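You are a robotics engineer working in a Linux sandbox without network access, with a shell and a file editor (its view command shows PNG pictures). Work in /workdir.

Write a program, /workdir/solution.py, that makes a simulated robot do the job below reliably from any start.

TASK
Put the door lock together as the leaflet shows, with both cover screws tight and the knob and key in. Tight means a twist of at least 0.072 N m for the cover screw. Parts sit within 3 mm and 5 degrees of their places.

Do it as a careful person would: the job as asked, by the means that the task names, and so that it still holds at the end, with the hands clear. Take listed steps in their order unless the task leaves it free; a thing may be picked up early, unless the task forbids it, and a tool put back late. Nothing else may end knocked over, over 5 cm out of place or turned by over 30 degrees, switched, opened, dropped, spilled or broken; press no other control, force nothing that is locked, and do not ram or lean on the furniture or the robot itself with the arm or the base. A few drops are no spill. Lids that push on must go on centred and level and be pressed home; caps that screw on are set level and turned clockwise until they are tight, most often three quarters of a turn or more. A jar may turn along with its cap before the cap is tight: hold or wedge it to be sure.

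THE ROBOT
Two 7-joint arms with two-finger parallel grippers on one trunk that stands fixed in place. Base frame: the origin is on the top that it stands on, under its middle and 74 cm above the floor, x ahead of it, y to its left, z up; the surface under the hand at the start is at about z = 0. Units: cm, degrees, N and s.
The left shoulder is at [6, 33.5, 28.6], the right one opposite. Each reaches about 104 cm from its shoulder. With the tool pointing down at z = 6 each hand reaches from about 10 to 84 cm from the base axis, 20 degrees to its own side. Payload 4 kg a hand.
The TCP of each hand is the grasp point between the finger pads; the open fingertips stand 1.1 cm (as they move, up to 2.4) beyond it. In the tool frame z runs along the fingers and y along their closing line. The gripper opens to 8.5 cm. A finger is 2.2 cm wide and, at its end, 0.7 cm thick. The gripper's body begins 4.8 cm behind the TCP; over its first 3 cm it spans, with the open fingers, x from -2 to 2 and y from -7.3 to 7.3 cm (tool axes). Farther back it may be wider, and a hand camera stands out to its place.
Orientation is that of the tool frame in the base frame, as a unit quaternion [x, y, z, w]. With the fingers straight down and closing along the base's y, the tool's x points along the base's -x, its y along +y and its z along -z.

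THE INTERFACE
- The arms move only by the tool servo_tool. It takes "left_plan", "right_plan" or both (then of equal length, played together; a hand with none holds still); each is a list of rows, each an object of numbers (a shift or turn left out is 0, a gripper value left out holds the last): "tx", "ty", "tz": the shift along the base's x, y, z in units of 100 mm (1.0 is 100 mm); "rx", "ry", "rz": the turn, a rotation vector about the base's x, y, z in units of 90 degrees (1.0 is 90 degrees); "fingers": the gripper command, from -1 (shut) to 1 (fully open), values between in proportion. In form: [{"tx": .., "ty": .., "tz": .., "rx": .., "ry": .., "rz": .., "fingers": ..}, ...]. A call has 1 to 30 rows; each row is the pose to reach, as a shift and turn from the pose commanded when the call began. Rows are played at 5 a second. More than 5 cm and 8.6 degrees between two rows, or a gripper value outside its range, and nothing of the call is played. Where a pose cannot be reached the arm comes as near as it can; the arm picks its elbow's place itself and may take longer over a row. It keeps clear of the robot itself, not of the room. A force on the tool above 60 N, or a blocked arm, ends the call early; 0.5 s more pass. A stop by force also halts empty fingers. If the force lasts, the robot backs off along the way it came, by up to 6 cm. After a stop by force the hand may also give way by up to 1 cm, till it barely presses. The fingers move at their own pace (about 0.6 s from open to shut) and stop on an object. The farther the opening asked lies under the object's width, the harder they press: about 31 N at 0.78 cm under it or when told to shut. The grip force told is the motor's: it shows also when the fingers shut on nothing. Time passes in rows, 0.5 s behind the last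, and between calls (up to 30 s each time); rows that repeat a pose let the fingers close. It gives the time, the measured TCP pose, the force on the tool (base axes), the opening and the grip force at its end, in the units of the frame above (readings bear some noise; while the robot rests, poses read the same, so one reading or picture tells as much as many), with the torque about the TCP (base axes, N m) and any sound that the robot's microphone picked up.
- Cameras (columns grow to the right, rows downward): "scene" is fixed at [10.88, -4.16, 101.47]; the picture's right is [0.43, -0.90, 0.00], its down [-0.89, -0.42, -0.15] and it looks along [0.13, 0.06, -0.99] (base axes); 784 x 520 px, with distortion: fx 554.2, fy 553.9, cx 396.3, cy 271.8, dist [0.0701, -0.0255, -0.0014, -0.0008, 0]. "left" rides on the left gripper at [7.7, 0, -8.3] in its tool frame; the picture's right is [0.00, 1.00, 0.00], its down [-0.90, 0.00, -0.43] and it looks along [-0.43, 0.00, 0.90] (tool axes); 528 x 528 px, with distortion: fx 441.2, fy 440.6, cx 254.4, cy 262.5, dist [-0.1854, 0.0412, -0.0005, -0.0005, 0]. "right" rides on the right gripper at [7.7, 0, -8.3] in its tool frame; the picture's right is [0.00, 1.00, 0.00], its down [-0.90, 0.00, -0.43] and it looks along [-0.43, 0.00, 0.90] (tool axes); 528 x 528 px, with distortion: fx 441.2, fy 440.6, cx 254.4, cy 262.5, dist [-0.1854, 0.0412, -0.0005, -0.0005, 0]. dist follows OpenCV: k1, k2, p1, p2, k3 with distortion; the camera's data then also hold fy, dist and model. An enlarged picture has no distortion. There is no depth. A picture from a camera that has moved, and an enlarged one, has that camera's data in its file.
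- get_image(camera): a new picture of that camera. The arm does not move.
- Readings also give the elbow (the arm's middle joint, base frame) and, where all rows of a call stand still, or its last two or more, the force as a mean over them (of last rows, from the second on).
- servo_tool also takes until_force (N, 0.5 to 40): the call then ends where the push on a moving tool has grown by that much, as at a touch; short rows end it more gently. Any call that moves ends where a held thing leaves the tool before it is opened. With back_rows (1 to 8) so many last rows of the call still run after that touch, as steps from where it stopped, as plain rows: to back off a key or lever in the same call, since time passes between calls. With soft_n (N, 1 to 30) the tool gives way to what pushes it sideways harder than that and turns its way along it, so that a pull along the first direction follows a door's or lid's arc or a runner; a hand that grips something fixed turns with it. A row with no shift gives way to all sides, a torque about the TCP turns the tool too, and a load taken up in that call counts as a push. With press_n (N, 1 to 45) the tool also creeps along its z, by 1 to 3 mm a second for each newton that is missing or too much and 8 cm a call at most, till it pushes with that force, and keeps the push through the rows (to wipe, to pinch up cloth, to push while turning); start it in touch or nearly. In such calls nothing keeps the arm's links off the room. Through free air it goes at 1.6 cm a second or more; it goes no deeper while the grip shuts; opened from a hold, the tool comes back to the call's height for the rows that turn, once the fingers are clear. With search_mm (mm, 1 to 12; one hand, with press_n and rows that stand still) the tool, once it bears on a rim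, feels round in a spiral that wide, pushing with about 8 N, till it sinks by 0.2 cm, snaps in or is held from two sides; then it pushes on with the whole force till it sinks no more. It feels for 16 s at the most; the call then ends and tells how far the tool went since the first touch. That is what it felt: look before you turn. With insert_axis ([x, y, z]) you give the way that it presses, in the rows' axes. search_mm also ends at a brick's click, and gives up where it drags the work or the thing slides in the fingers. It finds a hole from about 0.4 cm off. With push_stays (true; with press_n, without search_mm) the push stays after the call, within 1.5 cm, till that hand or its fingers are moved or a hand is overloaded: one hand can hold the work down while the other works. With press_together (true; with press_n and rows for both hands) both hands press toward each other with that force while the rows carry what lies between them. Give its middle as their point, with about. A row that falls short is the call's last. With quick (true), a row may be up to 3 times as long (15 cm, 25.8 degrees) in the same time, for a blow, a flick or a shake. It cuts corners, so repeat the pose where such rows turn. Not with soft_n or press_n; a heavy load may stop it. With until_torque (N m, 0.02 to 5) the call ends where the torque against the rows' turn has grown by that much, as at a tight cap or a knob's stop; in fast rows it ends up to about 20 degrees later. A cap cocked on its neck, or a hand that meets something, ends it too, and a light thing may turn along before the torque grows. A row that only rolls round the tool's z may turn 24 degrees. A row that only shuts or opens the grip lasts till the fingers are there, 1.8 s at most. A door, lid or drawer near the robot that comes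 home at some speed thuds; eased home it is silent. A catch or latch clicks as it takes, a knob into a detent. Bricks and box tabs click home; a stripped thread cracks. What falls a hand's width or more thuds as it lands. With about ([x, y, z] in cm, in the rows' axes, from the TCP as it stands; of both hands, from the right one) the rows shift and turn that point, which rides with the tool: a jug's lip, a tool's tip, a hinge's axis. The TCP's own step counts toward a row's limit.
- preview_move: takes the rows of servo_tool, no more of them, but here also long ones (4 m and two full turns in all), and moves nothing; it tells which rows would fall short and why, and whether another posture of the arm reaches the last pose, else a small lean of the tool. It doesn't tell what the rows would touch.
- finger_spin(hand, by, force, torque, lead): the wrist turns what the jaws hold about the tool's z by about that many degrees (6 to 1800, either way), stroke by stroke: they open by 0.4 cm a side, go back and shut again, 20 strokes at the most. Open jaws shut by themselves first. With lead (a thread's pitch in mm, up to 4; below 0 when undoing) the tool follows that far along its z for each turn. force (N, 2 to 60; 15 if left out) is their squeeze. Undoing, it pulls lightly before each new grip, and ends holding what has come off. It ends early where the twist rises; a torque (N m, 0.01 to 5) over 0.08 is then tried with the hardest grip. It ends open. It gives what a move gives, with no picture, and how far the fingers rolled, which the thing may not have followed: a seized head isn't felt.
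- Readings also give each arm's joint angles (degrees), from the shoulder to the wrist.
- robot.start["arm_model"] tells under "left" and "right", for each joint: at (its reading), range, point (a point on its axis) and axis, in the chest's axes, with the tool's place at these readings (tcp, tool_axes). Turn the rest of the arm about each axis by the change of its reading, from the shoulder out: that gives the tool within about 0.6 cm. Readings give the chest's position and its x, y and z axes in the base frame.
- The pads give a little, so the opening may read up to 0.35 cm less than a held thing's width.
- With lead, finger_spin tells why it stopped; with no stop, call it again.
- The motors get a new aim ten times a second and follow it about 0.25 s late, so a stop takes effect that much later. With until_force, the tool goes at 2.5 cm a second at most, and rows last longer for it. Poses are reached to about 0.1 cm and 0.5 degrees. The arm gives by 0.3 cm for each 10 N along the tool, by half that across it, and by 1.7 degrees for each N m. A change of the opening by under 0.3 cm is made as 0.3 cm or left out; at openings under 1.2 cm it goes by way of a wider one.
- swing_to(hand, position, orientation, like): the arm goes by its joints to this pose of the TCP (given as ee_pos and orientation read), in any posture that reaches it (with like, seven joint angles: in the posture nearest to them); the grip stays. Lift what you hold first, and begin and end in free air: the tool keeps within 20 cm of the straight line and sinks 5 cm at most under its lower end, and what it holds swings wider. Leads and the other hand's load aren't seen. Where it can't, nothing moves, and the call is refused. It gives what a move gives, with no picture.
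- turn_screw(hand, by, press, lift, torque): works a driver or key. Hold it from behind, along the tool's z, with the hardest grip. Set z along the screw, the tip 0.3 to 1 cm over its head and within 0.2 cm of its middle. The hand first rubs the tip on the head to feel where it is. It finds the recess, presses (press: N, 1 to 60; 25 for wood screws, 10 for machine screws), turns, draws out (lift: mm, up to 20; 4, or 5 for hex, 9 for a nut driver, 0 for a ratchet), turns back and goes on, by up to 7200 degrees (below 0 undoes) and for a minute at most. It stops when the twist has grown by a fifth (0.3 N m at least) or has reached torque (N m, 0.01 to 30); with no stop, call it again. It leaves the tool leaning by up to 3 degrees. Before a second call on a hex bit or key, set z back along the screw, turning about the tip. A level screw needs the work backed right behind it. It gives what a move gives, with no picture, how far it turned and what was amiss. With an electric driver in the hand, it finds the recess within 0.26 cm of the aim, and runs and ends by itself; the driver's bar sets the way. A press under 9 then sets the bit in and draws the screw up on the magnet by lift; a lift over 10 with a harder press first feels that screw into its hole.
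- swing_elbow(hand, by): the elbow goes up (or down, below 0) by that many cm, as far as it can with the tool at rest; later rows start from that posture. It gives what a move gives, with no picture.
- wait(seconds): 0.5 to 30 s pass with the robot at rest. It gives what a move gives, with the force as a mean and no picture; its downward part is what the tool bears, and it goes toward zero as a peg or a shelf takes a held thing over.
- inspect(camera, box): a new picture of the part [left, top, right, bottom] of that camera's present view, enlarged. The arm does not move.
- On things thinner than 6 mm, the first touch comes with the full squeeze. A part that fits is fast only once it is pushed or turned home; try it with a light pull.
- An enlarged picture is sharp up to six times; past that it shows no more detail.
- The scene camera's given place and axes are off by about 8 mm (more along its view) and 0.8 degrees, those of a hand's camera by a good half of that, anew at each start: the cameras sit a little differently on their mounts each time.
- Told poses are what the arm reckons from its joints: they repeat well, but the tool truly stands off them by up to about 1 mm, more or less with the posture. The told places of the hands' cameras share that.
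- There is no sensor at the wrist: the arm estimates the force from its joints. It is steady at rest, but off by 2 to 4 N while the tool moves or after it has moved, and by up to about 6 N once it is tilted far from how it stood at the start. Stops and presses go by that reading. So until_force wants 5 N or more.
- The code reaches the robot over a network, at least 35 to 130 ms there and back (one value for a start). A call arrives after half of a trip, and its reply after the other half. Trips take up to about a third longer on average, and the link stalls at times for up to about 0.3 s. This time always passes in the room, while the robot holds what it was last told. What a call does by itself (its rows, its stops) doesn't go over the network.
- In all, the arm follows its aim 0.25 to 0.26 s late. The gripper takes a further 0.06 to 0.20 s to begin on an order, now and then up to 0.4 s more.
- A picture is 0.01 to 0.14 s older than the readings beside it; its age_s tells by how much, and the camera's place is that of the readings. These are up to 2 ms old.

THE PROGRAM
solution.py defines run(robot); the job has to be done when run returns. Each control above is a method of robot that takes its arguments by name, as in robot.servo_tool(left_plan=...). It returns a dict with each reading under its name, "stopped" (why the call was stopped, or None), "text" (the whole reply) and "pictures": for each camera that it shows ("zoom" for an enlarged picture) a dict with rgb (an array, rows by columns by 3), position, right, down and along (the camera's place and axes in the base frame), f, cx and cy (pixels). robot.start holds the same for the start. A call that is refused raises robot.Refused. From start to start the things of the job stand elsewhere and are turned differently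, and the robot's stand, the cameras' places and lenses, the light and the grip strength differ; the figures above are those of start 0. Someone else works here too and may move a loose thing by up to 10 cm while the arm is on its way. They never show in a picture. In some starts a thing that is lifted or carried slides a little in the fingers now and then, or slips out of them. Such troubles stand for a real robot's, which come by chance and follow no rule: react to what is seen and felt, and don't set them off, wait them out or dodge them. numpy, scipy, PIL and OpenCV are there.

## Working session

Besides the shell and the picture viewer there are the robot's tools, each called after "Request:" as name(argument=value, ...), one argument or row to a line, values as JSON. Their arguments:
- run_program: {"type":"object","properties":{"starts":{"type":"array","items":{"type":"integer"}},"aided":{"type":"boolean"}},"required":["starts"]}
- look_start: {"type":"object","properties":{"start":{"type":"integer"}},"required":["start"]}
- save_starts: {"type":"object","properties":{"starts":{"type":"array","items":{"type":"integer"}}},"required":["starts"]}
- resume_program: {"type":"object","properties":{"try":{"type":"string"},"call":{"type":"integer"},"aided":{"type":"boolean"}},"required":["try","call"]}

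Start 0 reads:
t: 0.0
left_ee_pos: [43.18, 15.83, 31.82]
left_orientation: [0.0, 1.0, 0.0, 0.0]
left_ft_force: [0.0, 0.0, 0.0]
left_wrist_torque: [0.0, 0.0, 0.0]
left_grip_width: 8.51
left_grasp_force: 0.0
left_joint angles: [2.9, 16.4, -29.1, 87.3, 8.1, 78.4, 147.3]
left_elbow: [17.59, 33.0, 68.99]
right_ee_pos: [42.36, -17.9, 34.75]
right_orientation: [0.0, 1.0, 0.002, 0.001]
right_ft_force: [0.0, 0.0, 0.0]
right_wrist_torque: [0.0, 0.0, 0.0]
right_grip_width: 8.51
right_grasp_force: 0.1
right_joint angles: [-19.0, 19.2, -57.8, 85.2, 16.2, 84.4, 141.2]
right_elbow: [18.3, -38.09, 68.49]
chest position: [0.01, -0.01, 28.58]
chest axes: [[1.0, 0.0, 0.0], [0.0, 1.0, 0.0], [0.0, 0.0, 1.0]]
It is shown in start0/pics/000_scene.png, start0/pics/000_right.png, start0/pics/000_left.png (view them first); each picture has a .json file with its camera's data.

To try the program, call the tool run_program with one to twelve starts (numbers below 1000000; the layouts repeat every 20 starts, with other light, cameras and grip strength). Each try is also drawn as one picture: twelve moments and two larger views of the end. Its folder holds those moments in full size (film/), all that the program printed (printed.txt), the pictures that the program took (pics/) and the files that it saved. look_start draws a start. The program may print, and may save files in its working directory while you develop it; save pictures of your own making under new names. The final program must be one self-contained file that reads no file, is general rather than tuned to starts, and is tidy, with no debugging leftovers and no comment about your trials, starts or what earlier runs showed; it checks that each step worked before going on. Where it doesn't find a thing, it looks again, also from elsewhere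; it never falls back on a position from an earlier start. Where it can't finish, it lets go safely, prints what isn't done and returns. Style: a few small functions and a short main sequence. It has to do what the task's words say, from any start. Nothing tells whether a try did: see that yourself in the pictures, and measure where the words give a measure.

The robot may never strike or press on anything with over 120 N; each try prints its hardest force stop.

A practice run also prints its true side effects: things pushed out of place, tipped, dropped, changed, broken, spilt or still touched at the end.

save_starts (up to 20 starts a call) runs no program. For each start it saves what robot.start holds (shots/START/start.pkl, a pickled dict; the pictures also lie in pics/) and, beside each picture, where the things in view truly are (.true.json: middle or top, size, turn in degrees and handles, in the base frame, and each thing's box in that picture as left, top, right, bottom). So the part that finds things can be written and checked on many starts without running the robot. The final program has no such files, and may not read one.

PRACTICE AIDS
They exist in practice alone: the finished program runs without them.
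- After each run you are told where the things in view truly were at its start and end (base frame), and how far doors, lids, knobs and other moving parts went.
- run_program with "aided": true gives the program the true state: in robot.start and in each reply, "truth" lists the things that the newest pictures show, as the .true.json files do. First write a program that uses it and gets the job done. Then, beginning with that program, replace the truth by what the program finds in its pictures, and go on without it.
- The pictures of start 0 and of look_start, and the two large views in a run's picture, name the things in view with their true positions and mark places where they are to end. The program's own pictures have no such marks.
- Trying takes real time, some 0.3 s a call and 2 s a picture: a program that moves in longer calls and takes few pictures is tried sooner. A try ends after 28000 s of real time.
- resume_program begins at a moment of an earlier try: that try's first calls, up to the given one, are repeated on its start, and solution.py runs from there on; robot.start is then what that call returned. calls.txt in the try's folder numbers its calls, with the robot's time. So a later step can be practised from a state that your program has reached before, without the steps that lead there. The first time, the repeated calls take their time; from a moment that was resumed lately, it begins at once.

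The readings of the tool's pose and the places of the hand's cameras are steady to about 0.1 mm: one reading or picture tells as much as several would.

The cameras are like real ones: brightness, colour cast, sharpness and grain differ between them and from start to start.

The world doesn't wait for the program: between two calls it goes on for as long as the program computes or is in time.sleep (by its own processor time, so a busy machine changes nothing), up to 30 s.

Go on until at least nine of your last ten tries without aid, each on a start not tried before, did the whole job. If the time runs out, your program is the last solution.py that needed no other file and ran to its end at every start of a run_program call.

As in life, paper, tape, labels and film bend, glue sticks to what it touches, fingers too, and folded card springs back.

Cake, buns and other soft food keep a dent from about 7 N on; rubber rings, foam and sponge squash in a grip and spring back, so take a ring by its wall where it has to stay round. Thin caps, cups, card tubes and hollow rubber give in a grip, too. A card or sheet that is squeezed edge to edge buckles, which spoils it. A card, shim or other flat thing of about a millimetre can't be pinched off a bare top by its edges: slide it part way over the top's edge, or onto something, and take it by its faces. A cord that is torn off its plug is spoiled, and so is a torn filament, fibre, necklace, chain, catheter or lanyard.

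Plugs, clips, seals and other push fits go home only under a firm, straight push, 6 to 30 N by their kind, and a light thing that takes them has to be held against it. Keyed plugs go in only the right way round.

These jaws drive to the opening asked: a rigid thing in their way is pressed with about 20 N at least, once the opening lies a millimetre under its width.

```bash
cd /workdir; ls -laR . | head -50; for f in start0/pics/*.json; do echo $f; cat $f; echo; done; nproc; free -g; python3 -c "import cv2, scipy, numpy; print(cv2.__version__, scipy.__version__, numpy.__version__)"; pip list 2>/dev/null | head -60
```

```text
.:
total 16
drwxr-xr-x  4 agent agent 4096 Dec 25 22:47 .
drwxr-xr-x 22 root  root  4096 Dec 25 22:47 ..
drwxr-xr-x  2 agent agent 4096 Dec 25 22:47 pics
drwxr-xr-x  3 agent agent 4096 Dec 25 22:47 start0

./pics:
total 8
drwxr-xr-x 2 agent agent 4096 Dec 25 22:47 .
drwxr-xr-x 4 agent agent 4096 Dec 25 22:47 ..

./start0:
total 12
drwxr-xr-x 3 agent agent 4096 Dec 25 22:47 .
drwxr-xr-x 4 agent agent 4096 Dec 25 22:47 ..
drwxr-xr-x 2 agent agent 4096 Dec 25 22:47 pics

./start0/pics:
total 1352
drwxr-xr-x 2 agent agent   4096 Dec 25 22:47 .
drwxr-xr-x 3 agent agent   4096 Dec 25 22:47 ..
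-rw-r--r-- 1 agent agent    271 Jan  1  1970 000_left.json
-rw-r--r-- 1 agent agent 348394 Jan  1  1970 000_left.png
-rw-r--r-- 1 agent agent    272 Jan  1  1970 000_right.json
-rw-r--r-- 1 agent agent 430735 Jan  1  1970 000_right.png
-rw-r--r-- 1 agent agent    276 Jan  1  1970 000_scene.json
-rw-r--r-- 1 agent agent 575024 Jan  1  1970 000_scene.png
start0/pics/000_left.json
{"position": [35.52, 15.77, 40.24], "right": [-0.0011, 1.0, -0.0016], "down": [0.903, 0.0017, 0.4296], "along": [0.4296, -0.001, -0.903], "f": 441.2, "cx": 254.4, "cy": 262.5, "fy": 440.6, "dist": [-0.1854, 0.0412, -0.0005, -0.0005, 0], "model": "radial", "age_s": 0.084}
start0/pics/000_right.json
{"position": [34.56, -17.86, 43.04], "right": [-0.0009, 1.0, 0.001], "down": [0.9019, 0.0003, 0.4319], "along": [0.4319, 0.0012, -0.9019], "f": 441.2, "cx": 254.4, "cy": 262.5, "fy": 440.6, "dist": [-0.1854, 0.0412, -0.0005, -0.0005, 0], "model": "radial", "age_s": 0.067}
start0/pics/000_scene.json
{"position": [10.88, -4.16, 101.47], "right": [0.4289, -0.9034, 0.0], "down": [-0.8936, -0.4242, -0.1465], "along": [0.1324, 0.0628, -0.9892], "f": 554.2, "cx": 396.3, "cy": 271.8, "fy": 553.9, "dist": [0.0701, -0.0255, -0.0014, -0.0008, 0], "model": "radial", "age_s": 0.069}
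2
               total        used        free      shared  buff/cache   available
Mem:               3           0           3           0           0           3
Swap:              0           0           0
4.12.0 1.16.1 2.3.5
```

View /workdir/start0/pics/000_scene.png

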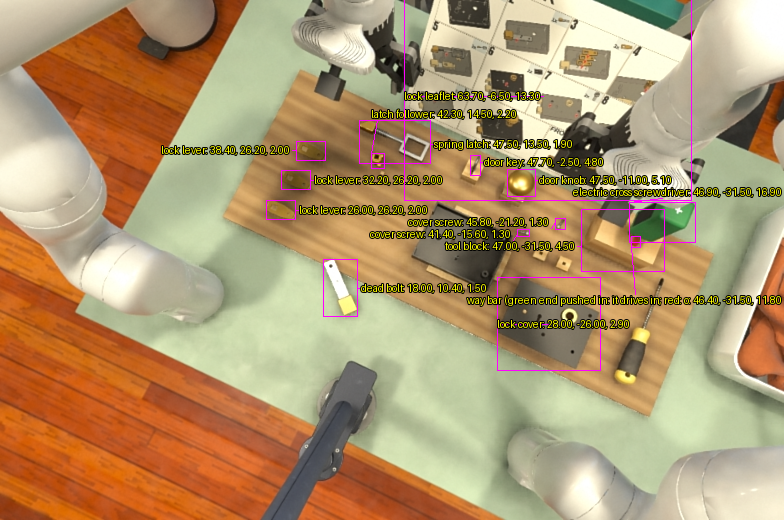

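View /workdir/start0/pics/000_right.png

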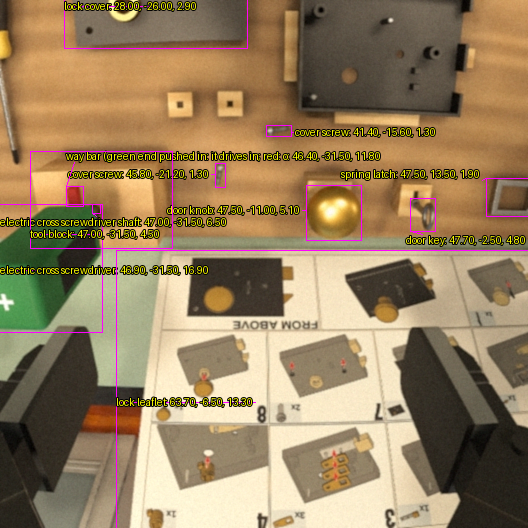

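View /workdir/start0/pics/000_left.png

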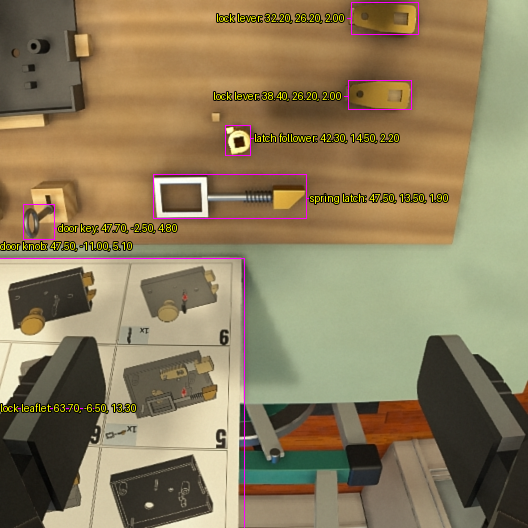

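Request:
save_starts(
  starts=[0,1,2,3,4,5,6,7,8,9,10,11,12,13,14,15,16,17,18,19],
)

```text
shots/0: start.pkl, pics/000_scene.true.json, pics/000_right.true.json, pics/000_left.true.json
shots/1: start.pkl, pics/000_scene.true.json, pics/000_right.true.json, pics/000_left.true.json
shots/2: start.pkl, pics/000_scene.true.json, pics/000_right.true.json, pics/000_left.true.json
shots/3: start.pkl, pics/000_scene.true.json, pics/000_right.true.json, pics/000_left.true.json
shots/4: start.pkl, pics/000_scene.true.json, pics/000_right.true.json, pics/000_left.true.json
shots/5: start.pkl, pics/000_scene.true.json, pics/000_right.true.json, pics/000_left.true.json
shots/6: start.pkl, pics/000_scene.true.json, pics/000_right.true.json, pics/000_left.true.json
shots/7: start.pkl, pics/000_scene.true.json, pics/000_right.true.json, pics/000_left.true.json
shots/8: start.pkl, pics/000_scene.true.json, pics/000_right.true.json, pics/000_left.true.json
shots/9: start.pkl, pics/000_scene.true.json, pics/000_right.true.json, pics/000_left.true.json
shots/10: start.pkl, pics/000_scene.true.json, pics/000_right.true.json, pics/000_left.true.json
shots/11: start.pkl, pics/000_scene.true.json, pics/000_right.true.json, pics/000_left.true.json
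shots/12: start.pkl, pics/000_scene.true.json, pics/000_right.true.json, pics/000_left.true.json
shots/13: start.pkl, pics/000_scene.true.json, pics/000_right.true.json, pics/000_left.true.json
shots/14: start.pkl, pics/000_scene.true.json, pics/000_right.true.json, pics/000_left.true.json
shots/15: start.pkl, pics/000_scene.true.json, pics/000_right.true.json, pics/000_left.true.json
shots/16: start.pkl, pics/000_scene.true.json, pics/000_right.true.json, pics/000_left.true.json
shots/17: start.pkl, pics/000_scene.true.json, pics/000_right.true.json, pics/000_left.true.json
shots/18: start.pkl, pics/000_scene.true.json, pics/000_right.true.json, pics/000_left.true.json
shots/19: start.pkl, pics/000_scene.true.json, pics/000_right.true.json, pics/000_left.true.json
```

```bash
cd /workdir; ls -la shots/0 shots/0/pics; cat shots/0/pics/000_scene.true.json; echo; python3 -c "
import pickle
d=pickle.load(open('shots/0/start.pkl','rb'))
for k,v in d.items():
    if k=='pictures':
        for c,p in v.items():
            print(c,{a:(b if a!='rgb' else b.shape) for a,b in p.items()})
    else: print(k,':',v)
"
```

```text
shots/0:
total 2848
drwxr-xr-x  3 agent agent    4096 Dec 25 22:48 .
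drwxr-xr-x 22 agent agent    4096 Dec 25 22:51 ..
drwxr-xr-x  2 agent agent    4096 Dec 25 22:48 pics
-rw-r--r--  1 agent agent 2900719 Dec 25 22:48 start.pkl

shots/0/pics:
total 1380
drwxr-xr-x 2 agent agent   4096 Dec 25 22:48 .
drwxr-xr-x 3 agent agent   4096 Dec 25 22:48 ..
-rw-r--r-- 1 agent agent    271 Jan  1  1970 000_left.json
-rw-r--r-- 1 agent agent 353218 Jan  1  1970 000_left.png
-rw-r--r-- 1 agent agent   2441 Jan  1  1970 000_left.true.json
-rw-r--r-- 1 agent agent    272 Jan  1  1970 000_right.json
-rw-r--r-- 1 agent agent 435162 Jan  1  1970 000_right.png
-rw-r--r-- 1 agent agent   2557 Jan  1  1970 000_right.true.json
-rw-r--r-- 1 agent agent    276 Jan  1  1970 000_scene.json
-rw-r--r-- 1 agent agent 583292 Jan  1  1970 000_scene.png
-rw-r--r-- 1 agent agent   2678 Jan  1  1970 000_scene.true.json
{"time_s": 0.0, "things": [{"name": "dead bolt", "centre": [18.0, 10.4, 1.5], "size": [10.2, 2.6, 1.7], "yaw": 49.0, "tilt": 7, "foot_top_z": [0.0, 3.0], "box": [323, 259, 357, 316]}, {"name": "lock lever", "centre": [26.0, 26.2, 2.0], "size": [5.1, 2.2, 0.3], "yaw": -90.0, "tilt": 0, "foot_top_z": [1.8, 2.1], "box": [266, 200, 295, 219]}, {"name": "lock lever", "centre": [32.2, 26.2, 2.0], "size": [5.1, 2.2, 0.3], "yaw": -90.0, "tilt": 0, "foot_top_z": [1.8, 2.1], "box": [281, 170, 310, 189]}, {"name": "lock lever", "centre": [38.4, 26.2, 2.0], "size": [5.1, 2.2, 0.3], "yaw": -90.0, "tilt": 0, "foot_top_z": [1.8, 2.1], "box": [296, 141, 325, 160]}, {"name": "latch follower", "centre": [42.3, 14.5, 2.2], "size": [1.9, 2.4, 2.4], "yaw": -79.0, "tilt": 0, "foot_top_z": [1.0, 3.5], "box": [371, 153, 384, 168]}, {"name": "spring latch", "centre": [47.5, 13.5, 1.9], "size": [13.4, 3.8, 1.7], "yaw": -90.0, "tilt": 0, "foot_top_z": [1.0, 2.7], "box": [359, 120, 430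, 163]}, {"name": "lock cover", "centre": [28.0, -26.0, 2.9], "size": [15.0, 11.0, 1.4], "yaw": -90.0, "tilt": 0, "foot_top_z": [2.2, 3.6], "box": [497, 277, 600, 370]}, {"name": "door knob", "centre": [47.5, -11.0, 5.1], "size": [4.8, 4.8, 7.6], "yaw": -90.0, "tilt": 0, "foot_top_z": [1.3, 8.9], "box": [507, 169, 535, 196]}, {"name": "door key", "centre": [47.7, -2.5, 4.8], "size": [0.9, 2.5, 7.3], "yaw": -90.0, "tilt": 0, "foot_top_z": [1.2, 8.5], "box": [470, 155, 480, 175]}, {"name": "cover screw", "centre": [41.4, -15.6, 1.3], "size": [0.9, 0.9, 2.2], "yaw": 35.0, "tilt": 82, "foot_top_z": [0.6, 2.0], "box": [517, 229, 529, 236]}, {"name": "cover screw", "centre": [45.8, -21.2, 1.3], "size": [0.9, 0.9, 2.2], "yaw": 51.0, "tilt": 82, "foot_top_z": [0.6, 2.0], "box": [555, 218, 565, 229]}, {"name": "electric cross screwdriver", "centre": [46.9, -31.5, 16.9], "size": [4.2, 4.2, 13.4], "yaw": -90.0, "tilt": 0, "foot_top_z": [10.2, 23.6], "box": [629, 202, 695, 242]}, {"name": "way bar (green end pushed in: it drives in; red: o", "centre": [46.4, -31.5, 11.8], "moves": "slides", "axis": [-1.0, 0.0, -0.01], "now": 0.5, "shut_open": [-0.5, 0.5], "box": [631, 236, 640, 247]}, {"name": "electric cross screwdriver shaft", "centre": [47.0, -31.5, 6.5], "moves": "turns", "axis": [-0.01, 0.0, 1.0], "pivot": [47.0, -31.5, 1.6], "now": -0.0, "shut_open": [0.0, 360.0]}, {"name": "tool block", "centre": [47.0, -31.5, 4.5], "size": [10.5, 7.0, 7.0], "yaw": -90.0, "tilt": 0, "foot_top_z": [1.0, 8.0], "box": [581, 209, 664, 271]}, {"name": "lock leaflet", "centre": [63.7, -6.5, 13.3], "size": [42.0, 19.3, 26.5], "yaw": -90.0, "tilt": 0, "foot_top_z": [0.0, 26.5], "box": [404, -5, 691, 200]}]}
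stopped : None
text : t: 0.0
left_ee_pos: [43.18, 15.83, 31.82]
left_orientation: [0.0, 1.0, 0.0, 0.0]
left_ft_force: [0.0, 0.0, 0.0]
left_wrist_torque: [0.0, 0.0, 0.0]
left_grip_width: 8.51
left_grasp_force: 0.0
left_joint angles: [2.9, 16.4, -29.1, 87.3, 8.1, 78.4, 147.3]
left_elbow: [17.59, 33.0, 68.99]
right_ee_pos: [42.36, -17.9, 34.75]
right_orientation: [0.0, 1.0, 0.002, 0.001]
right_ft_force: [0.0, 0.0, 0.0]
right_wrist_torque: [0.0, 0.0, 0.0]
right_grip_width: 8.51
right_grasp_force: 0.1
right_joint angles: [-19.0, 19.2, -57.8, 85.2, 16.2, 84.4, 141.2]
right_elbow: [18.3, -38.09, 68.49]
chest position: [0.01, -0.01, 28.58]
chest axes: [[1.0, 0.0, 0.0], [0.0, 1.0, 0.0], [0.0, 0.0, 1.0]]
t : 0.0
left_ee_pos : [43.18, 15.83, 31.82]
left_orientation : [0.0, 1.0, 0.0, 0.0]
left_ft_force : [0.0, 0.0, 0.0]
left_wrist_torque : [0.0, 0.0, 0.0]
left_grip_width : 8.51
left_grasp_force : 0.0
left_joint angles : [2.9, 16.4, -29.1, 87.3, 8.1, 78.4, 147.3]
left_elbow : [17.59, 33.0, 68.99]
right_ee_pos : [42.36, -17.9, 34.75]
right_orientation : [0.0, 1.0, 0.002, 0.001]
right_ft_force : [0.0, 0.0, 0.0]
right_wrist_torque : [0.0, 0.0, 0.0]
right_grip_width : 8.51
right_grasp_force : 0.1
right_joint angles : [-19.0, 19.2, -57.8, 85.2, 16.2, 84.4, 141.2]
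right_elbow : [18.3, -38.09, 68.49]
chest position : [0.01, -0.01, 28.58]
chest axes : [[1.0, 0.0, 0.0], [0.0, 1.0, 0.0], [0.0, 0.0, 1.0]]
scene {'position': array([ 10.88,  -4.16, 101.47]), 'right': array([ 0.4289, -0.9034,  0.    ]), 'down': array([-0.8936, -0.4242, -0.1465]), 'along': array([ 0.1324,  0.0628, -0.9892]), 'f': 554.2, 'cx': 396.3, 'cy': 271.8, 'fy': 553.9, 'dist': array([ 0.0701, -0.0255, -0.0014, -0.0008,  0.    ]), 'model': 'radial', 'age_s': 0.069, 'rgb': (520, 784, 3)}
right {'position': array([ 34.56, -17.86,  43.04]), 'right': array([-9.e-04,  1.e+00,  1.e-03]), 'down': array([9.019e-01, 3.000e-04, 4.319e-01]), 'along': array([ 0.4319,  0.0012, -0.9019]), 'f': 441.2, 'cx': 254.4, 'cy': 262.5, 'fy': 440.6, 'dist': array([-0.1854,  0.0412, -0.0005, -0.0005,  0.    ]), 'model': 'radial', 'age_s': 0.067, 'rgb': (528, 528, 3)}
left {'position': array([35.52, 15.77, 40.24]), 'right': array([-0.0011,  1.    , -0.0016]), 'down': array([0.903 , 0.0017, 0.4296]), 'along': array([ 0.4296, -0.001 , -0.903 ]), 'f': 441.2, 'cx': 254.4, 'cy': 262.5, 'fy': 440.6, 'dist': array([-0.1854,  0.0412, -0.0005, -0.0005,  0.    ]), 'model': 'radial', 'age_s': 0.084, 'rgb': (528, 528, 3)}
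arm_model : {'left': {'at': [2.9, 16.42, -29.13, 87.32, 8.05, 78.39, 147.31], 'range': [[-175.0, 175.0], [-126.0, 126.0], [-175.0, 175.0], [2.0, 145.0], [-175.0, 175.0], [-117.0, 117.0], [-175.0, 175.0]], 'point': [[6.0, 33.0, -12.83], [6.03, 33.54, 0.0], [12.0, 33.87, 20.18], [17.61, 33.03, 40.45], [34.47, 21.47, 36.33], [43.2, 15.86, 34.19], [43.17, 15.84, 17.45]], 'axis': [[0.0, 0.0, -1.0], [0.0506, 0.9987, 0.0], [0.2823, -0.0143, 0.9592], [0.5105, 0.8488, -0.1376], [0.8245, -0.5286, -0.2019], [0.5397, 0.8419, -0.0004], [-0.0008, 0.0, -1.0]], 'slides': [False, False, False, False, False, False, False], 'tcp': [43.16, 15.84, 3.24], 'tool_axes': [[-1.0, -0.0004, 0.0008], [-0.0004, 1.0, 0.0], [-0.0008, 0.0, -1.0]]}, 'right': {'at': [-19.02, 19.17, -57.79, 85.18, 16.15, 84.36, 141.17], 'range': [[-175.0, 175.0], [-126.0, 126.0], [-175.0, 175.0], [2.0, 145.0], [-175.0, 175.0], [-117.0, 117.0], [-175.0, 175.0]], 'point': [[6.0, -33.0, -12.83], [5.82, -33.51, 0.0], [12.15, -36.36, 19.87], [18.31, -38.13, 39.92], [34.1, -24.62, 38.12], [42.3, -17.99, 37.11], [42.32, -17.93, 20.36]], 'axis': [[0.0, 0.0, 1.0], [0.3258, 0.9454, 0.0], [-0.3105, 0.107, -0.9445], [-0.5818, 0.7644, 0.2779], [-0.7751, -0.6246, 0.0951], [-0.6274, 0.7787, 0.001], [-0.0019, -0.0028, 1.0]], 'slides': [False, False, False, False, False, False, False], 'tcp': [42.35, -17.89, 6.16], 'tool_axes': [[-1.0, -0.0005, -0.0019], [-0.0005, 1.0, 0.0028], [0.0019, 0.0028, -1.0]]}}
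```

```bash
cd /workdir; mkdir -p tmp; python3 -c "
import cv2, numpy as np
for k in range(0,20,4):
    ims=[cv2.imread(f'shots/{i}/pics/000_scene.png') for i in range(k,k+4)]
    ims=[cv2.resize(i,(784,520)) for i in ims]
    cv2.imwrite(f'tmp/sc{k}.png',np.vstack([np.hstack(ims[:2]),np.hstack(ims[2:])]))
"
python3 -c "
import json
for i in range(20):
    th={}
    for c in ['scene','left','right']:
        for t in json.load(open(f'shots/{i}/pics/000_{c}.true.json'))['things']:
            th[(t['name'],tuple(t['centre']))]=t
    print('---',i)
    print('; '.join(f\"{k[0][:14]} {k[1]} y{t.get('yaw')} t{t.get('tilt')}\" + (f\" now{t['now']}\" if 'now' in t else '') for k,t in th.items() if 'shaft' not in k[0]))
"
```

```text
--- 0
dead bolt (18.0, 10.4, 1.5) y49.0 t7; lock lever (26.0, 26.2, 2.0) y-90.0 t0; lock lever (32.2, 26.2, 2.0) y-90.0 t0; lock lever (38.4, 26.2, 2.0) y-90.0 t0; latch follower (42.3, 14.5, 2.2) y-79.0 t0; spring latch (47.5, 13.5, 1.9) y-90.0 t0; lock cover (28.0, -26.0, 2.9) y-90.0 t0; door knob (47.5, -11.0, 5.1) y-90.0 t0; door key (47.7, -2.5, 4.8) y-90.0 t0; cover screw (41.4, -15.6, 1.3) y35.0 t82; cover screw (45.8, -21.2, 1.3) y51.0 t82; electric cross (46.9, -31.5, 16.9) y-90.0 t0; way bar (green (46.4, -31.5, 11.8) yNone tNone now0.5; tool block (47.0, -31.5, 4.5) y-90.0 t0; lock leaflet (63.7, -6.5, 13.3) y-90.0 t0
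--- 1
dead bolt (10.8, 6.6, 1.3) y-140.0 t25; lock lever (21.0, 26.2, 2.0) y-90.0 t0; lock lever (27.2, 26.2, 2.0) y-90.0 t0; lock lever (33.4, 26.2, 2.0) y-90.0 t0; latch follower (39.1, 15.2, 2.2) y-91.0 t0; spring latch (42.4, 26.9, 1.9) y130.0 t0; lock cover (23.0, -26.0, 2.9) y-90.0 t0; door knob (42.5, -11.0, 5.1) y-90.0 t0; door key (42.7, -2.5, 4.8) y-90.0 t0; cover screw (44.0, -20.7, 1.3) y-30.0 t82; cover screw (34.6, 5.0, 1.3) y-85.0 t82; electric cross (41.9, -31.5, 16.9) y-90.0 t0; way bar (green (41.4, -31.5, 11.8) yNone tNone now0.5; lock leaflet (58.7, -6.5, 13.3) y-90.0 t0; tool block (42.0, -31.5, 4.5) y-90.0 t0
--- 2
dead bolt (25.6, 14.7, 1.9) y-130.0 t0; lock lever (26.0, 31.2, 2.0) y-90.0 t0; lock lever (32.2, 31.2, 2.0) y-90.0 t0; lock lever (38.4, 31.2, 2.0) y-90.0 t0; latch follower (47.8, 29.4, 2.2) y-110.0 t0; spring latch (47.5, 18.5, 1.9) y-90.0 t0; lock cover (28.0, -21.0, 2.9) y-90.0 t0; door knob (36.8, 14.1, 4.8) y166.0 t0; door key (47.7, 2.5, 4.8) y-90.0 t0; cover screw (51.2, -11.6, 1.3) y86.0 t82; cover screw (47.9, -11.9, 1.3) y-117.0 t82; electric cross (46.9, -26.5, 16.9) y-90.0 t0; way bar (green (46.4, -26.5, 11.8) yNone tNone now0.5; lock case (34.0, -1.5, 2.5) y-90.0 t0; lock work boar (36.5, -1.5, 2.3) y-90.0 t0
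--- 3
dead bolt (16.0, -9.1, 0.9) y-104.0 t0; lock lever (26.0, 26.2, 2.0) y-90.0 t0; lock lever (32.2, 26.2, 2.0) y-90.0 t0; lock lever (38.4, 26.2, 2.0) y-90.0 t0; latch follower (36.7, 16.6, 2.2) y-86.0 t0; spring latch (45.1, 15.0, 1.9) y-64.0 t0; lock cover (28.0, -26.0, 2.9) y-90.0 t0; door knob (44.8, -14.9, 4.8) y-108.0 t0; door key (47.7, -2.5, 4.8) y-90.0 t0; cover screw (42.5, -20.5, 1.3) y40.0 t82; cover screw (50.4, -18.1, 1.3) y30.0 t82; electric cross (46.9, -31.5, 16.9) y-90.0 t0; way bar (green (46.4, -31.5, 11.8) yNone tNone now0.5; tool block (47.0, -31.5, 4.5) y-90.0 t0; cross screwdri (34.0, -41.5, 2.5) y0.0 t0; lock case (34.0, -6.5, 2.5) y-90.0 t0
--- 4
dead bolt (13.7, -3.7, 1.6) y35.0 t9; lock lever (21.0, 21.2, 2.0) y-90.0 t0; lock lever (27.2, 21.2, 2.0) y-90.0 t0; lock lever (33.4, 21.2, 2.0) y-90.0 t0; latch follower (35.6, 26.6, 2.2) y-135.0 t0; spring latch (41.0, 13.0, 1.9) y-99.0 t0; lock cover (23.0, -31.0, 2.9) y-90.0 t0; door knob (42.5, -16.0, 5.1) y-90.0 t0; door key (42.7, -7.5, 4.8) y-90.0 t0; cover screw (35.7, -37.8, 1.3) y44.0 t82; cover screw (45.4, -20.7, 1.3) y-50.0 t82; electric cross (41.9, -36.5, 16.9) y-90.0 t0; way bar (green (41.4, -36.5, 11.8) yNone tNone now0.5; tool block (42.0, -36.5, 4.5) y-90.0 t0; lock leaflet (58.7, -11.5, 13.3) y-90.0 t0; lock work boar (31.5, -11.5, 2.3) y-90.0 t0
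--- 5
dead bolt (14.1, -8.7, 0.9) y-175.0 t0; lock lever (26.0, 26.2, 2.0) y-90.0 t0; lock lever (32.2, 26.2, 2.0) y-90.0 t0; lock lever (38.4, 26.2, 2.0) y-90.0 t0; latch follower (51.4, 12.1, 2.2) y-148.0 t0; spring latch (46.1, 12.6, 1.9) y95.0 t0; lock cover (28.0, -26.0, 2.9) y-90.0 t0; door knob (49.0, -18.8, 4.8) y97.0 t0; door key (47.7, -2.5, 4.8) y-90.0 t0; cover screw (48.7, -23.2, 1.3) y-14.0 t82; cover screw (38.9, -29.3, 1.3) y-79.0 t82; electric cross (46.9, -31.5, 16.9) y-90.0 t0; way bar (green (46.4, -31.5, 11.8) yNone tNone now0.5; tool block (47.0, -31.5, 4.5) y-90.0 t0; cross screwdri (34.0, -41.5, 2.5) y0.0 t0
--- 6
dead bolt (21.5, 12.3, 1.9) y177.0 t0; lock lever (26.0, 26.2, 2.0) y-90.0 t0; lock lever (32.2, 26.2, 2.0) y-90.0 t0; lock lever (38.4, 26.2, 2.0) y-90.0 t0; latch follower (38.6, 17.0, 2.2) y-39.0 t0; spring latch (47.2, 14.2, 1.9) y-73.0 t0; lock cover (28.0, -26.0, 2.9) y-90.0 t0; door knob (45.5, -15.6, 4.8) y-5.0 t0; door key (47.7, -2.5, 4.8) y-90.0 t0; cover screw (48.5, -22.8, 1.3) y-79.0 t82; cover screw (51.7, -0.6, 1.3) y41.0 t82; electric cross (46.9, -31.5, 16.9) y-90.0 t0; way bar (green (46.4, -31.5, 11.8) yNone tNone now0.5; lock leaflet (63.7, -6.5, 13.3) y-90.0 t0; lock work boar (36.5, -6.5, 2.3) y-90.0 t0; lock case (34.0, -6.5, 2.5) y-90.0 t0
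--- 7
dead bolt (20.2, 3.9, 1.9) y101.0 t0; lock lever (26.0, 26.2, 2.0) y-90.0 t0; lock lever (32.2, 26.2, 2.0) y-90.0 t0; lock lever (38.4, 26.2, 2.0) y-90.0 t0; latch follower (42.7, 20.4, 2.2) y-46.0 t0; spring latch (42.7, 11.5, 1.9) y-142.0 t0; lock cover (28.0, -26.0, 2.9) y-90.0 t0; door knob (46.9, -21.2, 4.8) y-66.0 t0; door key (47.7, -2.5, 4.8) y-90.0 t0; cover screw (46.4, 1.8, 1.3) y-3.0 t82; cover screw (49.5, -6.6, 1.3) y-69.0 t82; electric cross (46.9, -31.5, 16.9) y-90.0 t0; way bar (green (46.4, -31.5, 11.8) yNone tNone now0.5; tool block (47.0, -31.5, 4.5) y-90.0 t0; lock leaflet (63.7, -6.5, 13.3) y-90.0 t0
--- 8
dead bolt (10.4, 0.8, 0.9) y125.0 t0; lock lever (21.0, 26.2, 2.0) y-90.0 t0; lock lever (27.2, 26.2, 2.0) y-90.0 t0; lock lever (33.4, 26.2, 2.0) y-90.0 t0; latch follower (30.3, 14.3, 2.2) y-153.0 t0; spring latch (42.9, 24.4, 1.9) y-70.0 t0; lock cover (23.0, -26.0, 2.9) y-90.0 t0; door knob (41.6, 7.0, 4.8) y-87.0 t0; door key (42.7, -2.5, 4.8) y-90.0 t0; cover screw (38.2, -16.0, 1.3) y28.0 t82; cover screw (32.1, -30.0, 1.3) y-44.0 t82; electric cross (41.9, -31.5, 16.9) y-90.0 t0; way bar (green (41.4, -31.5, 11.8) yNone tNone now0.5; tool block (42.0, -31.5, 4.5) y-90.0 t0; lock leaflet (58.7, -6.5, 13.3) y-90.0 t0
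--- 9
dead bolt (24.9, 27.6, 1.9) y152.0 t0; lock lever (21.0, 36.2, 2.0) y-90.0 t0; lock lever (27.2, 36.2, 2.0) y-90.0 t0; lock lever (33.4, 36.2, 2.0) y-90.0 t0; latch follower (36.9, 44.8, 2.2) y0.0 t0; spring latch (46.1, 30.8, 1.8) y178.0 t2; lock cover (23.0, -16.0, 2.9) y-90.0 t0; door knob (44.3, -6.8, 4.8) y-153.0 t0; door key (42.7, 7.5, 4.8) y-90.0 t0; cover screw (37.6, 3.2, 1.3) y-45.0 t82; cover screw (33.3, -18.1, 1.3) y-165.0 t82; electric cross (41.9, -21.5, 16.9) y-90.0 t0; way bar (green (41.4, -21.5, 11.8) yNone tNone now0.5; lock case (29.0, 3.5, 2.5) y-90.0 t0; lock work boar (31.5, 3.5, 2.3) y-90.0 t0
--- 10
dead bolt (23.2, -0.5, 1.9) y91.0 t0; lock lever (26.0, 21.2, 2.0) y-90.0 t0; lock lever (32.2, 21.2, 2.0) y-90.0 t0; lock lever (38.4, 21.2, 2.0) y-90.0 t0; latch follower (40.0, 28.8, 2.2) y-150.0 t0; spring latch (51.3, 16.5, 1.9) y-37.0 t0; lock cover (28.0, -31.0, 2.9) y-90.0 t0; door knob (45.0, -26.6, 4.8) y92.0 t0; door key (47.7, -7.5, 4.8) y-90.0 t0; cover screw (40.3, -32.5, 1.3) y-132.0 t82; cover screw (40.6, -37.3, 1.3) y-60.0 t82; electric cross (46.9, -36.5, 16.9) y-90.0 t0; way bar (green (46.4, -36.5, 11.8) yNone tNone now0.5; tool block (47.0, -36.5, 4.5) y-90.0 t0; lock leaflet (64.3, -14.2, 13.3) y-90.0 t0
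--- 11
dead bolt (22.6, 19.3, 1.9) y-160.0 t0; lock lever (26.0, 31.2, 2.0) y-90.0 t0; lock lever (32.2, 31.2, 2.0) y-90.0 t0; lock lever (38.4, 31.2, 2.0) y-90.0 t0; latch follower (47.2, 35.7, 2.2) y37.0 t0; spring latch (44.3, 22.8, 1.9) y-157.0 t0; lock cover (28.0, -21.0, 2.9) y-90.0 t0; door knob (47.5, -6.0, 5.1) y-90.0 t0; door key (47.7, 2.5, 4.8) y-90.0 t0; cover screw (51.5, -11.3, 1.3) y-62.0 t82; cover screw (35.3, 10.2, 1.3) y-52.0 t82; electric cross (46.9, -26.5, 16.9) y-90.0 t0; lock case (34.0, -1.5, 2.5) y-90.0 t0; lock work boar (36.5, -1.5, 2.3) y-90.0 t0; way bar (green (46.4, -26.5, 11.8) yNone tNone now0.5; lock leaflet (64.2, -13.2, 13.3) y-90.0 t0
--- 12
dead bolt (20.5, 9.0, 1.9) y161.0 t0; lock lever (26.0, 16.2, 2.0) y-90.0 t0; lock lever (32.2, 16.2, 2.0) y-90.0 t0; lock lever (38.4, 16.2, 2.0) y-90.0 t0; latch follower (50.5, 5.0, 2.2) y-179.0 t0; spring latch (50.2, 15.7, 1.9) y-110.0 t0; lock cover (28.0, -36.0, 2.9) y-90.0 t0; door knob (46.4, -27.7, 4.8) y-14.0 t0; door key (47.7, -12.5, 4.8) y-90.0 t0; cover screw (43.0, -3.8, 1.3) y38.0 t82; electric cross (46.9, -41.5, 16.9) y-90.0 t0; way bar (green (46.4, -41.5, 11.8) yNone tNone now0.5; tool block (47.0, -41.5, 4.5) y-90.0 t0; lock leaflet (63.7, -16.5, 13.3) y-90.0 t0; cross screwdri (34.0, -51.5, 2.5) y0.0 t0
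--- 13
dead bolt (14.1, 11.6, 1.3) y-92.0 t25; lock lever (21.0, 31.2, 2.0) y-90.0 t0; lock lever (27.2, 31.2, 2.0) y-90.0 t0; lock lever (33.4, 31.2, 2.0) y-90.0 t0; latch follower (28.9, 21.9, 2.2) y171.0 t0; spring latch (27.8, 37.1, 1.9) y179.0 t0; lock cover (23.0, -21.0, 2.9) y-90.0 t0; door knob (40.9, -10.3, 4.8) y-47.0 t0; door key (42.7, 2.5, 4.8) y-90.0 t0; cover screw (36.1, -25.3, 1.3) y79.0 t82; cover screw (44.1, -19.2, 1.3) y-9.0 t82; electric cross (41.9, -26.5, 16.9) y-90.0 t0; way bar (green (41.4, -26.5, 11.8) yNone tNone now0.5; tool block (42.0, -26.5, 4.5) y-90.0 t0; lock leaflet (59.0, -1.4, 13.3) y-90.0 t0; lock work boar (31.5, -1.5, 2.3) y-90.0 t0
--- 14
dead bolt (19.0, 1.3, 1.6) y66.0 t9; lock lever (26.0, 16.2, 2.0) y-90.0 t0; lock lever (32.2, 16.2, 2.0) y-90.0 t0; lock lever (38.4, 16.2, 2.0) y-90.0 t0; latch follower (34.8, 7.3, 2.2) y-46.0 t0; spring latch (47.5, 3.5, 1.9) y-90.0 t0; lock cover (28.0, -36.0, 2.9) y-90.0 t0; door knob (46.7, -25.8, 4.8) y77.0 t0; door key (47.7, -12.5, 4.8) y-90.0 t0; cover screw (51.6, -15.0, 1.3) y2.0 t82; cover screw (53.2, -4.7, 0.3) y35.0 t82; electric cross (46.9, -41.5, 16.9) y-90.0 t0; way bar (green (46.4, -41.5, 11.8) yNone tNone now0.5; lock leaflet (64.3, -19.4, 13.3) y-90.0 t0; tool block (47.0, -41.5, 4.5) y-90.0 t0
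--- 15
dead bolt (23.7, 14.0, 1.9) y13.0 t0; lock lever (26.0, 26.2, 2.0) y-90.0 t0; lock lever (32.2, 26.2, 2.0) y-90.0 t0; lock lever (38.4, 26.2, 2.0) y-90.0 t0; latch follower (32.8, 33.8, 2.2) y-109.0 t0; spring latch (38.2, 15.2, 1.9) y88.0 t0; lock cover (28.0, -26.0, 2.9) y-90.0 t0; door knob (49.5, -19.7, 4.8) y-108.0 t0; door key (47.7, -2.5, 4.8) y-90.0 t0; cover screw (36.3, -23.9, 1.3) y24.0 t82; cover screw (36.6, 6.2, 1.3) y53.0 t82; lock leaflet (63.7, -6.5, 13.3) y-90.0 t0; electric cross (46.9, -31.5, 16.9) y-90.0 t0; lock work boar (36.5, -6.5, 2.3) y-90.0 t0; lock case (34.0, -6.5, 2.5) y-90.0 t0; way bar (green (46.4, -31.5, 11.8) yNone tNone now0.5
--- 16
dead bolt (18.6, 14.0, 1.9) y101.0 t0; lock lever (21.0, 26.2, 2.0) y-90.0 t0; lock lever (27.2, 26.2, 2.0) y-90.0 t0; lock lever (33.4, 26.2, 2.0) y-90.0 t0; latch follower (35.1, 19.5, 2.2) y81.0 t0; spring latch (35.0, 35.9, 1.6) y-137.0 t7; lock cover (23.0, -26.0, 2.9) y-90.0 t0; door knob (44.4, -20.6, 4.8) y-23.0 t0; door key (42.7, -2.5, 4.8) y-90.0 t0; cover screw (38.6, 0.5, 1.3) y-63.0 t82; cover screw (33.4, -32.6, 1.3) y-116.0 t82; electric cross (41.9, -31.5, 16.9) y-90.0 t0; way bar (green (41.4, -31.5, 11.8) yNone tNone now0.5; tool block (42.0, -31.5, 4.5) y-90.0 t0; lock leaflet (58.7, -6.5, 13.3) y-90.0 t0; cross screwdri (29.0, -41.5, 2.5) y0.0 t0
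--- 17
dead bolt (25.9, 11.2, 1.9) y132.0 t0; lock lever (26.0, 21.2, 2.0) y-90.0 t0; lock lever (32.2, 21.2, 2.0) y-90.0 t0; lock lever (38.4, 21.2, 2.0) y-90.0 t0; latch follower (42.8, 12.5, 2.2) y15.0 t0; spring latch (49.5, 21.7, 1.9) y23.0 t0; lock cover (28.0, -31.0, 2.9) y-90.0 t0; door knob (49.5, -21.3, 4.8) y-121.0 t0; door key (47.7, -7.5, 4.8) y-90.0 t0; cover screw (36.8, -38.2, 1.3) y179.0 t82; cover screw (41.5, -19.9, 1.3) y98.0 t82; electric cross (46.9, -36.5, 16.9) y-90.0 t0; way bar (green (46.4, -36.5, 11.8) yNone tNone now0.5; tool block (47.0, -36.5, 4.5) y-90.0 t0; lock leaflet (63.7, -11.5, 13.3) y-90.0 t0
--- 18
dead bolt (21.7, 15.7, 1.9) y88.0 t0; lock lever (26.0, 26.1, 2.0) y-90.0 t0; lock lever (32.2, 26.1, 2.0) y-90.0 t0; lock lever (38.4, 26.1, 2.0) y-90.0 t0; latch follower (33.0, 19.5, 2.2) y-70.0 t0; spring latch (36.9, 14.8, 1.9) y0.0 t0; lock cover (28.0, -26.0, 2.9) y-90.0 t0; door knob (47.1, 5.6, 4.8) y152.0 t0; door key (47.7, -2.5, 4.8) y-90.0 t0; cover screw (43.9, -1.5, 1.3) y18.0 t82; cover screw (42.4, -14.9, 1.3) y122.0 t82; electric cross (46.9, -31.5, 16.9) y-90.0 t0; way bar (green (46.4, -31.5, 11.8) yNone tNone now0.5; tool block (47.0, -31.5, 4.5) y-90.0 t0; lock leaflet (63.7, -6.5, 13.3) y-90.0 t0
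--- 19
dead bolt (10.9, 8.4, 0.9) y-103.0 t0; lock lever (21.0, 31.2, 2.0) y-90.0 t0; lock lever (27.2, 31.2, 2.0) y-90.0 t0; lock lever (33.4, 31.2, 2.0) y-90.0 t0; latch follower (41.8, 31.9, 2.2) y12.0 t0; spring latch (38.0, 18.4, 1.9) y94.0 t0; lock cover (23.0, -21.0, 2.9) y-90.0 t0; door knob (40.5, -14.3, 4.8) y48.0 t0; door key (42.7, 2.5, 4.8) y-90.0 t0; cover screw (46.8, -3.8, 1.3) y7.0 t80; cover screw (31.6, 11.0, 1.3) y-75.0 t82; electric cross (41.9, -26.5, 16.9) y-90.0 t0; way bar (green (41.4, -26.5, 11.8) yNone tNone now0.5; lock case (29.0, -1.5, 2.5) y-90.0 t0; lock work boar (31.5, -1.5, 2.3) y-90.0 t0; lock leaflet (58.7, -1.5, 13.3) y-90.0 t0
```

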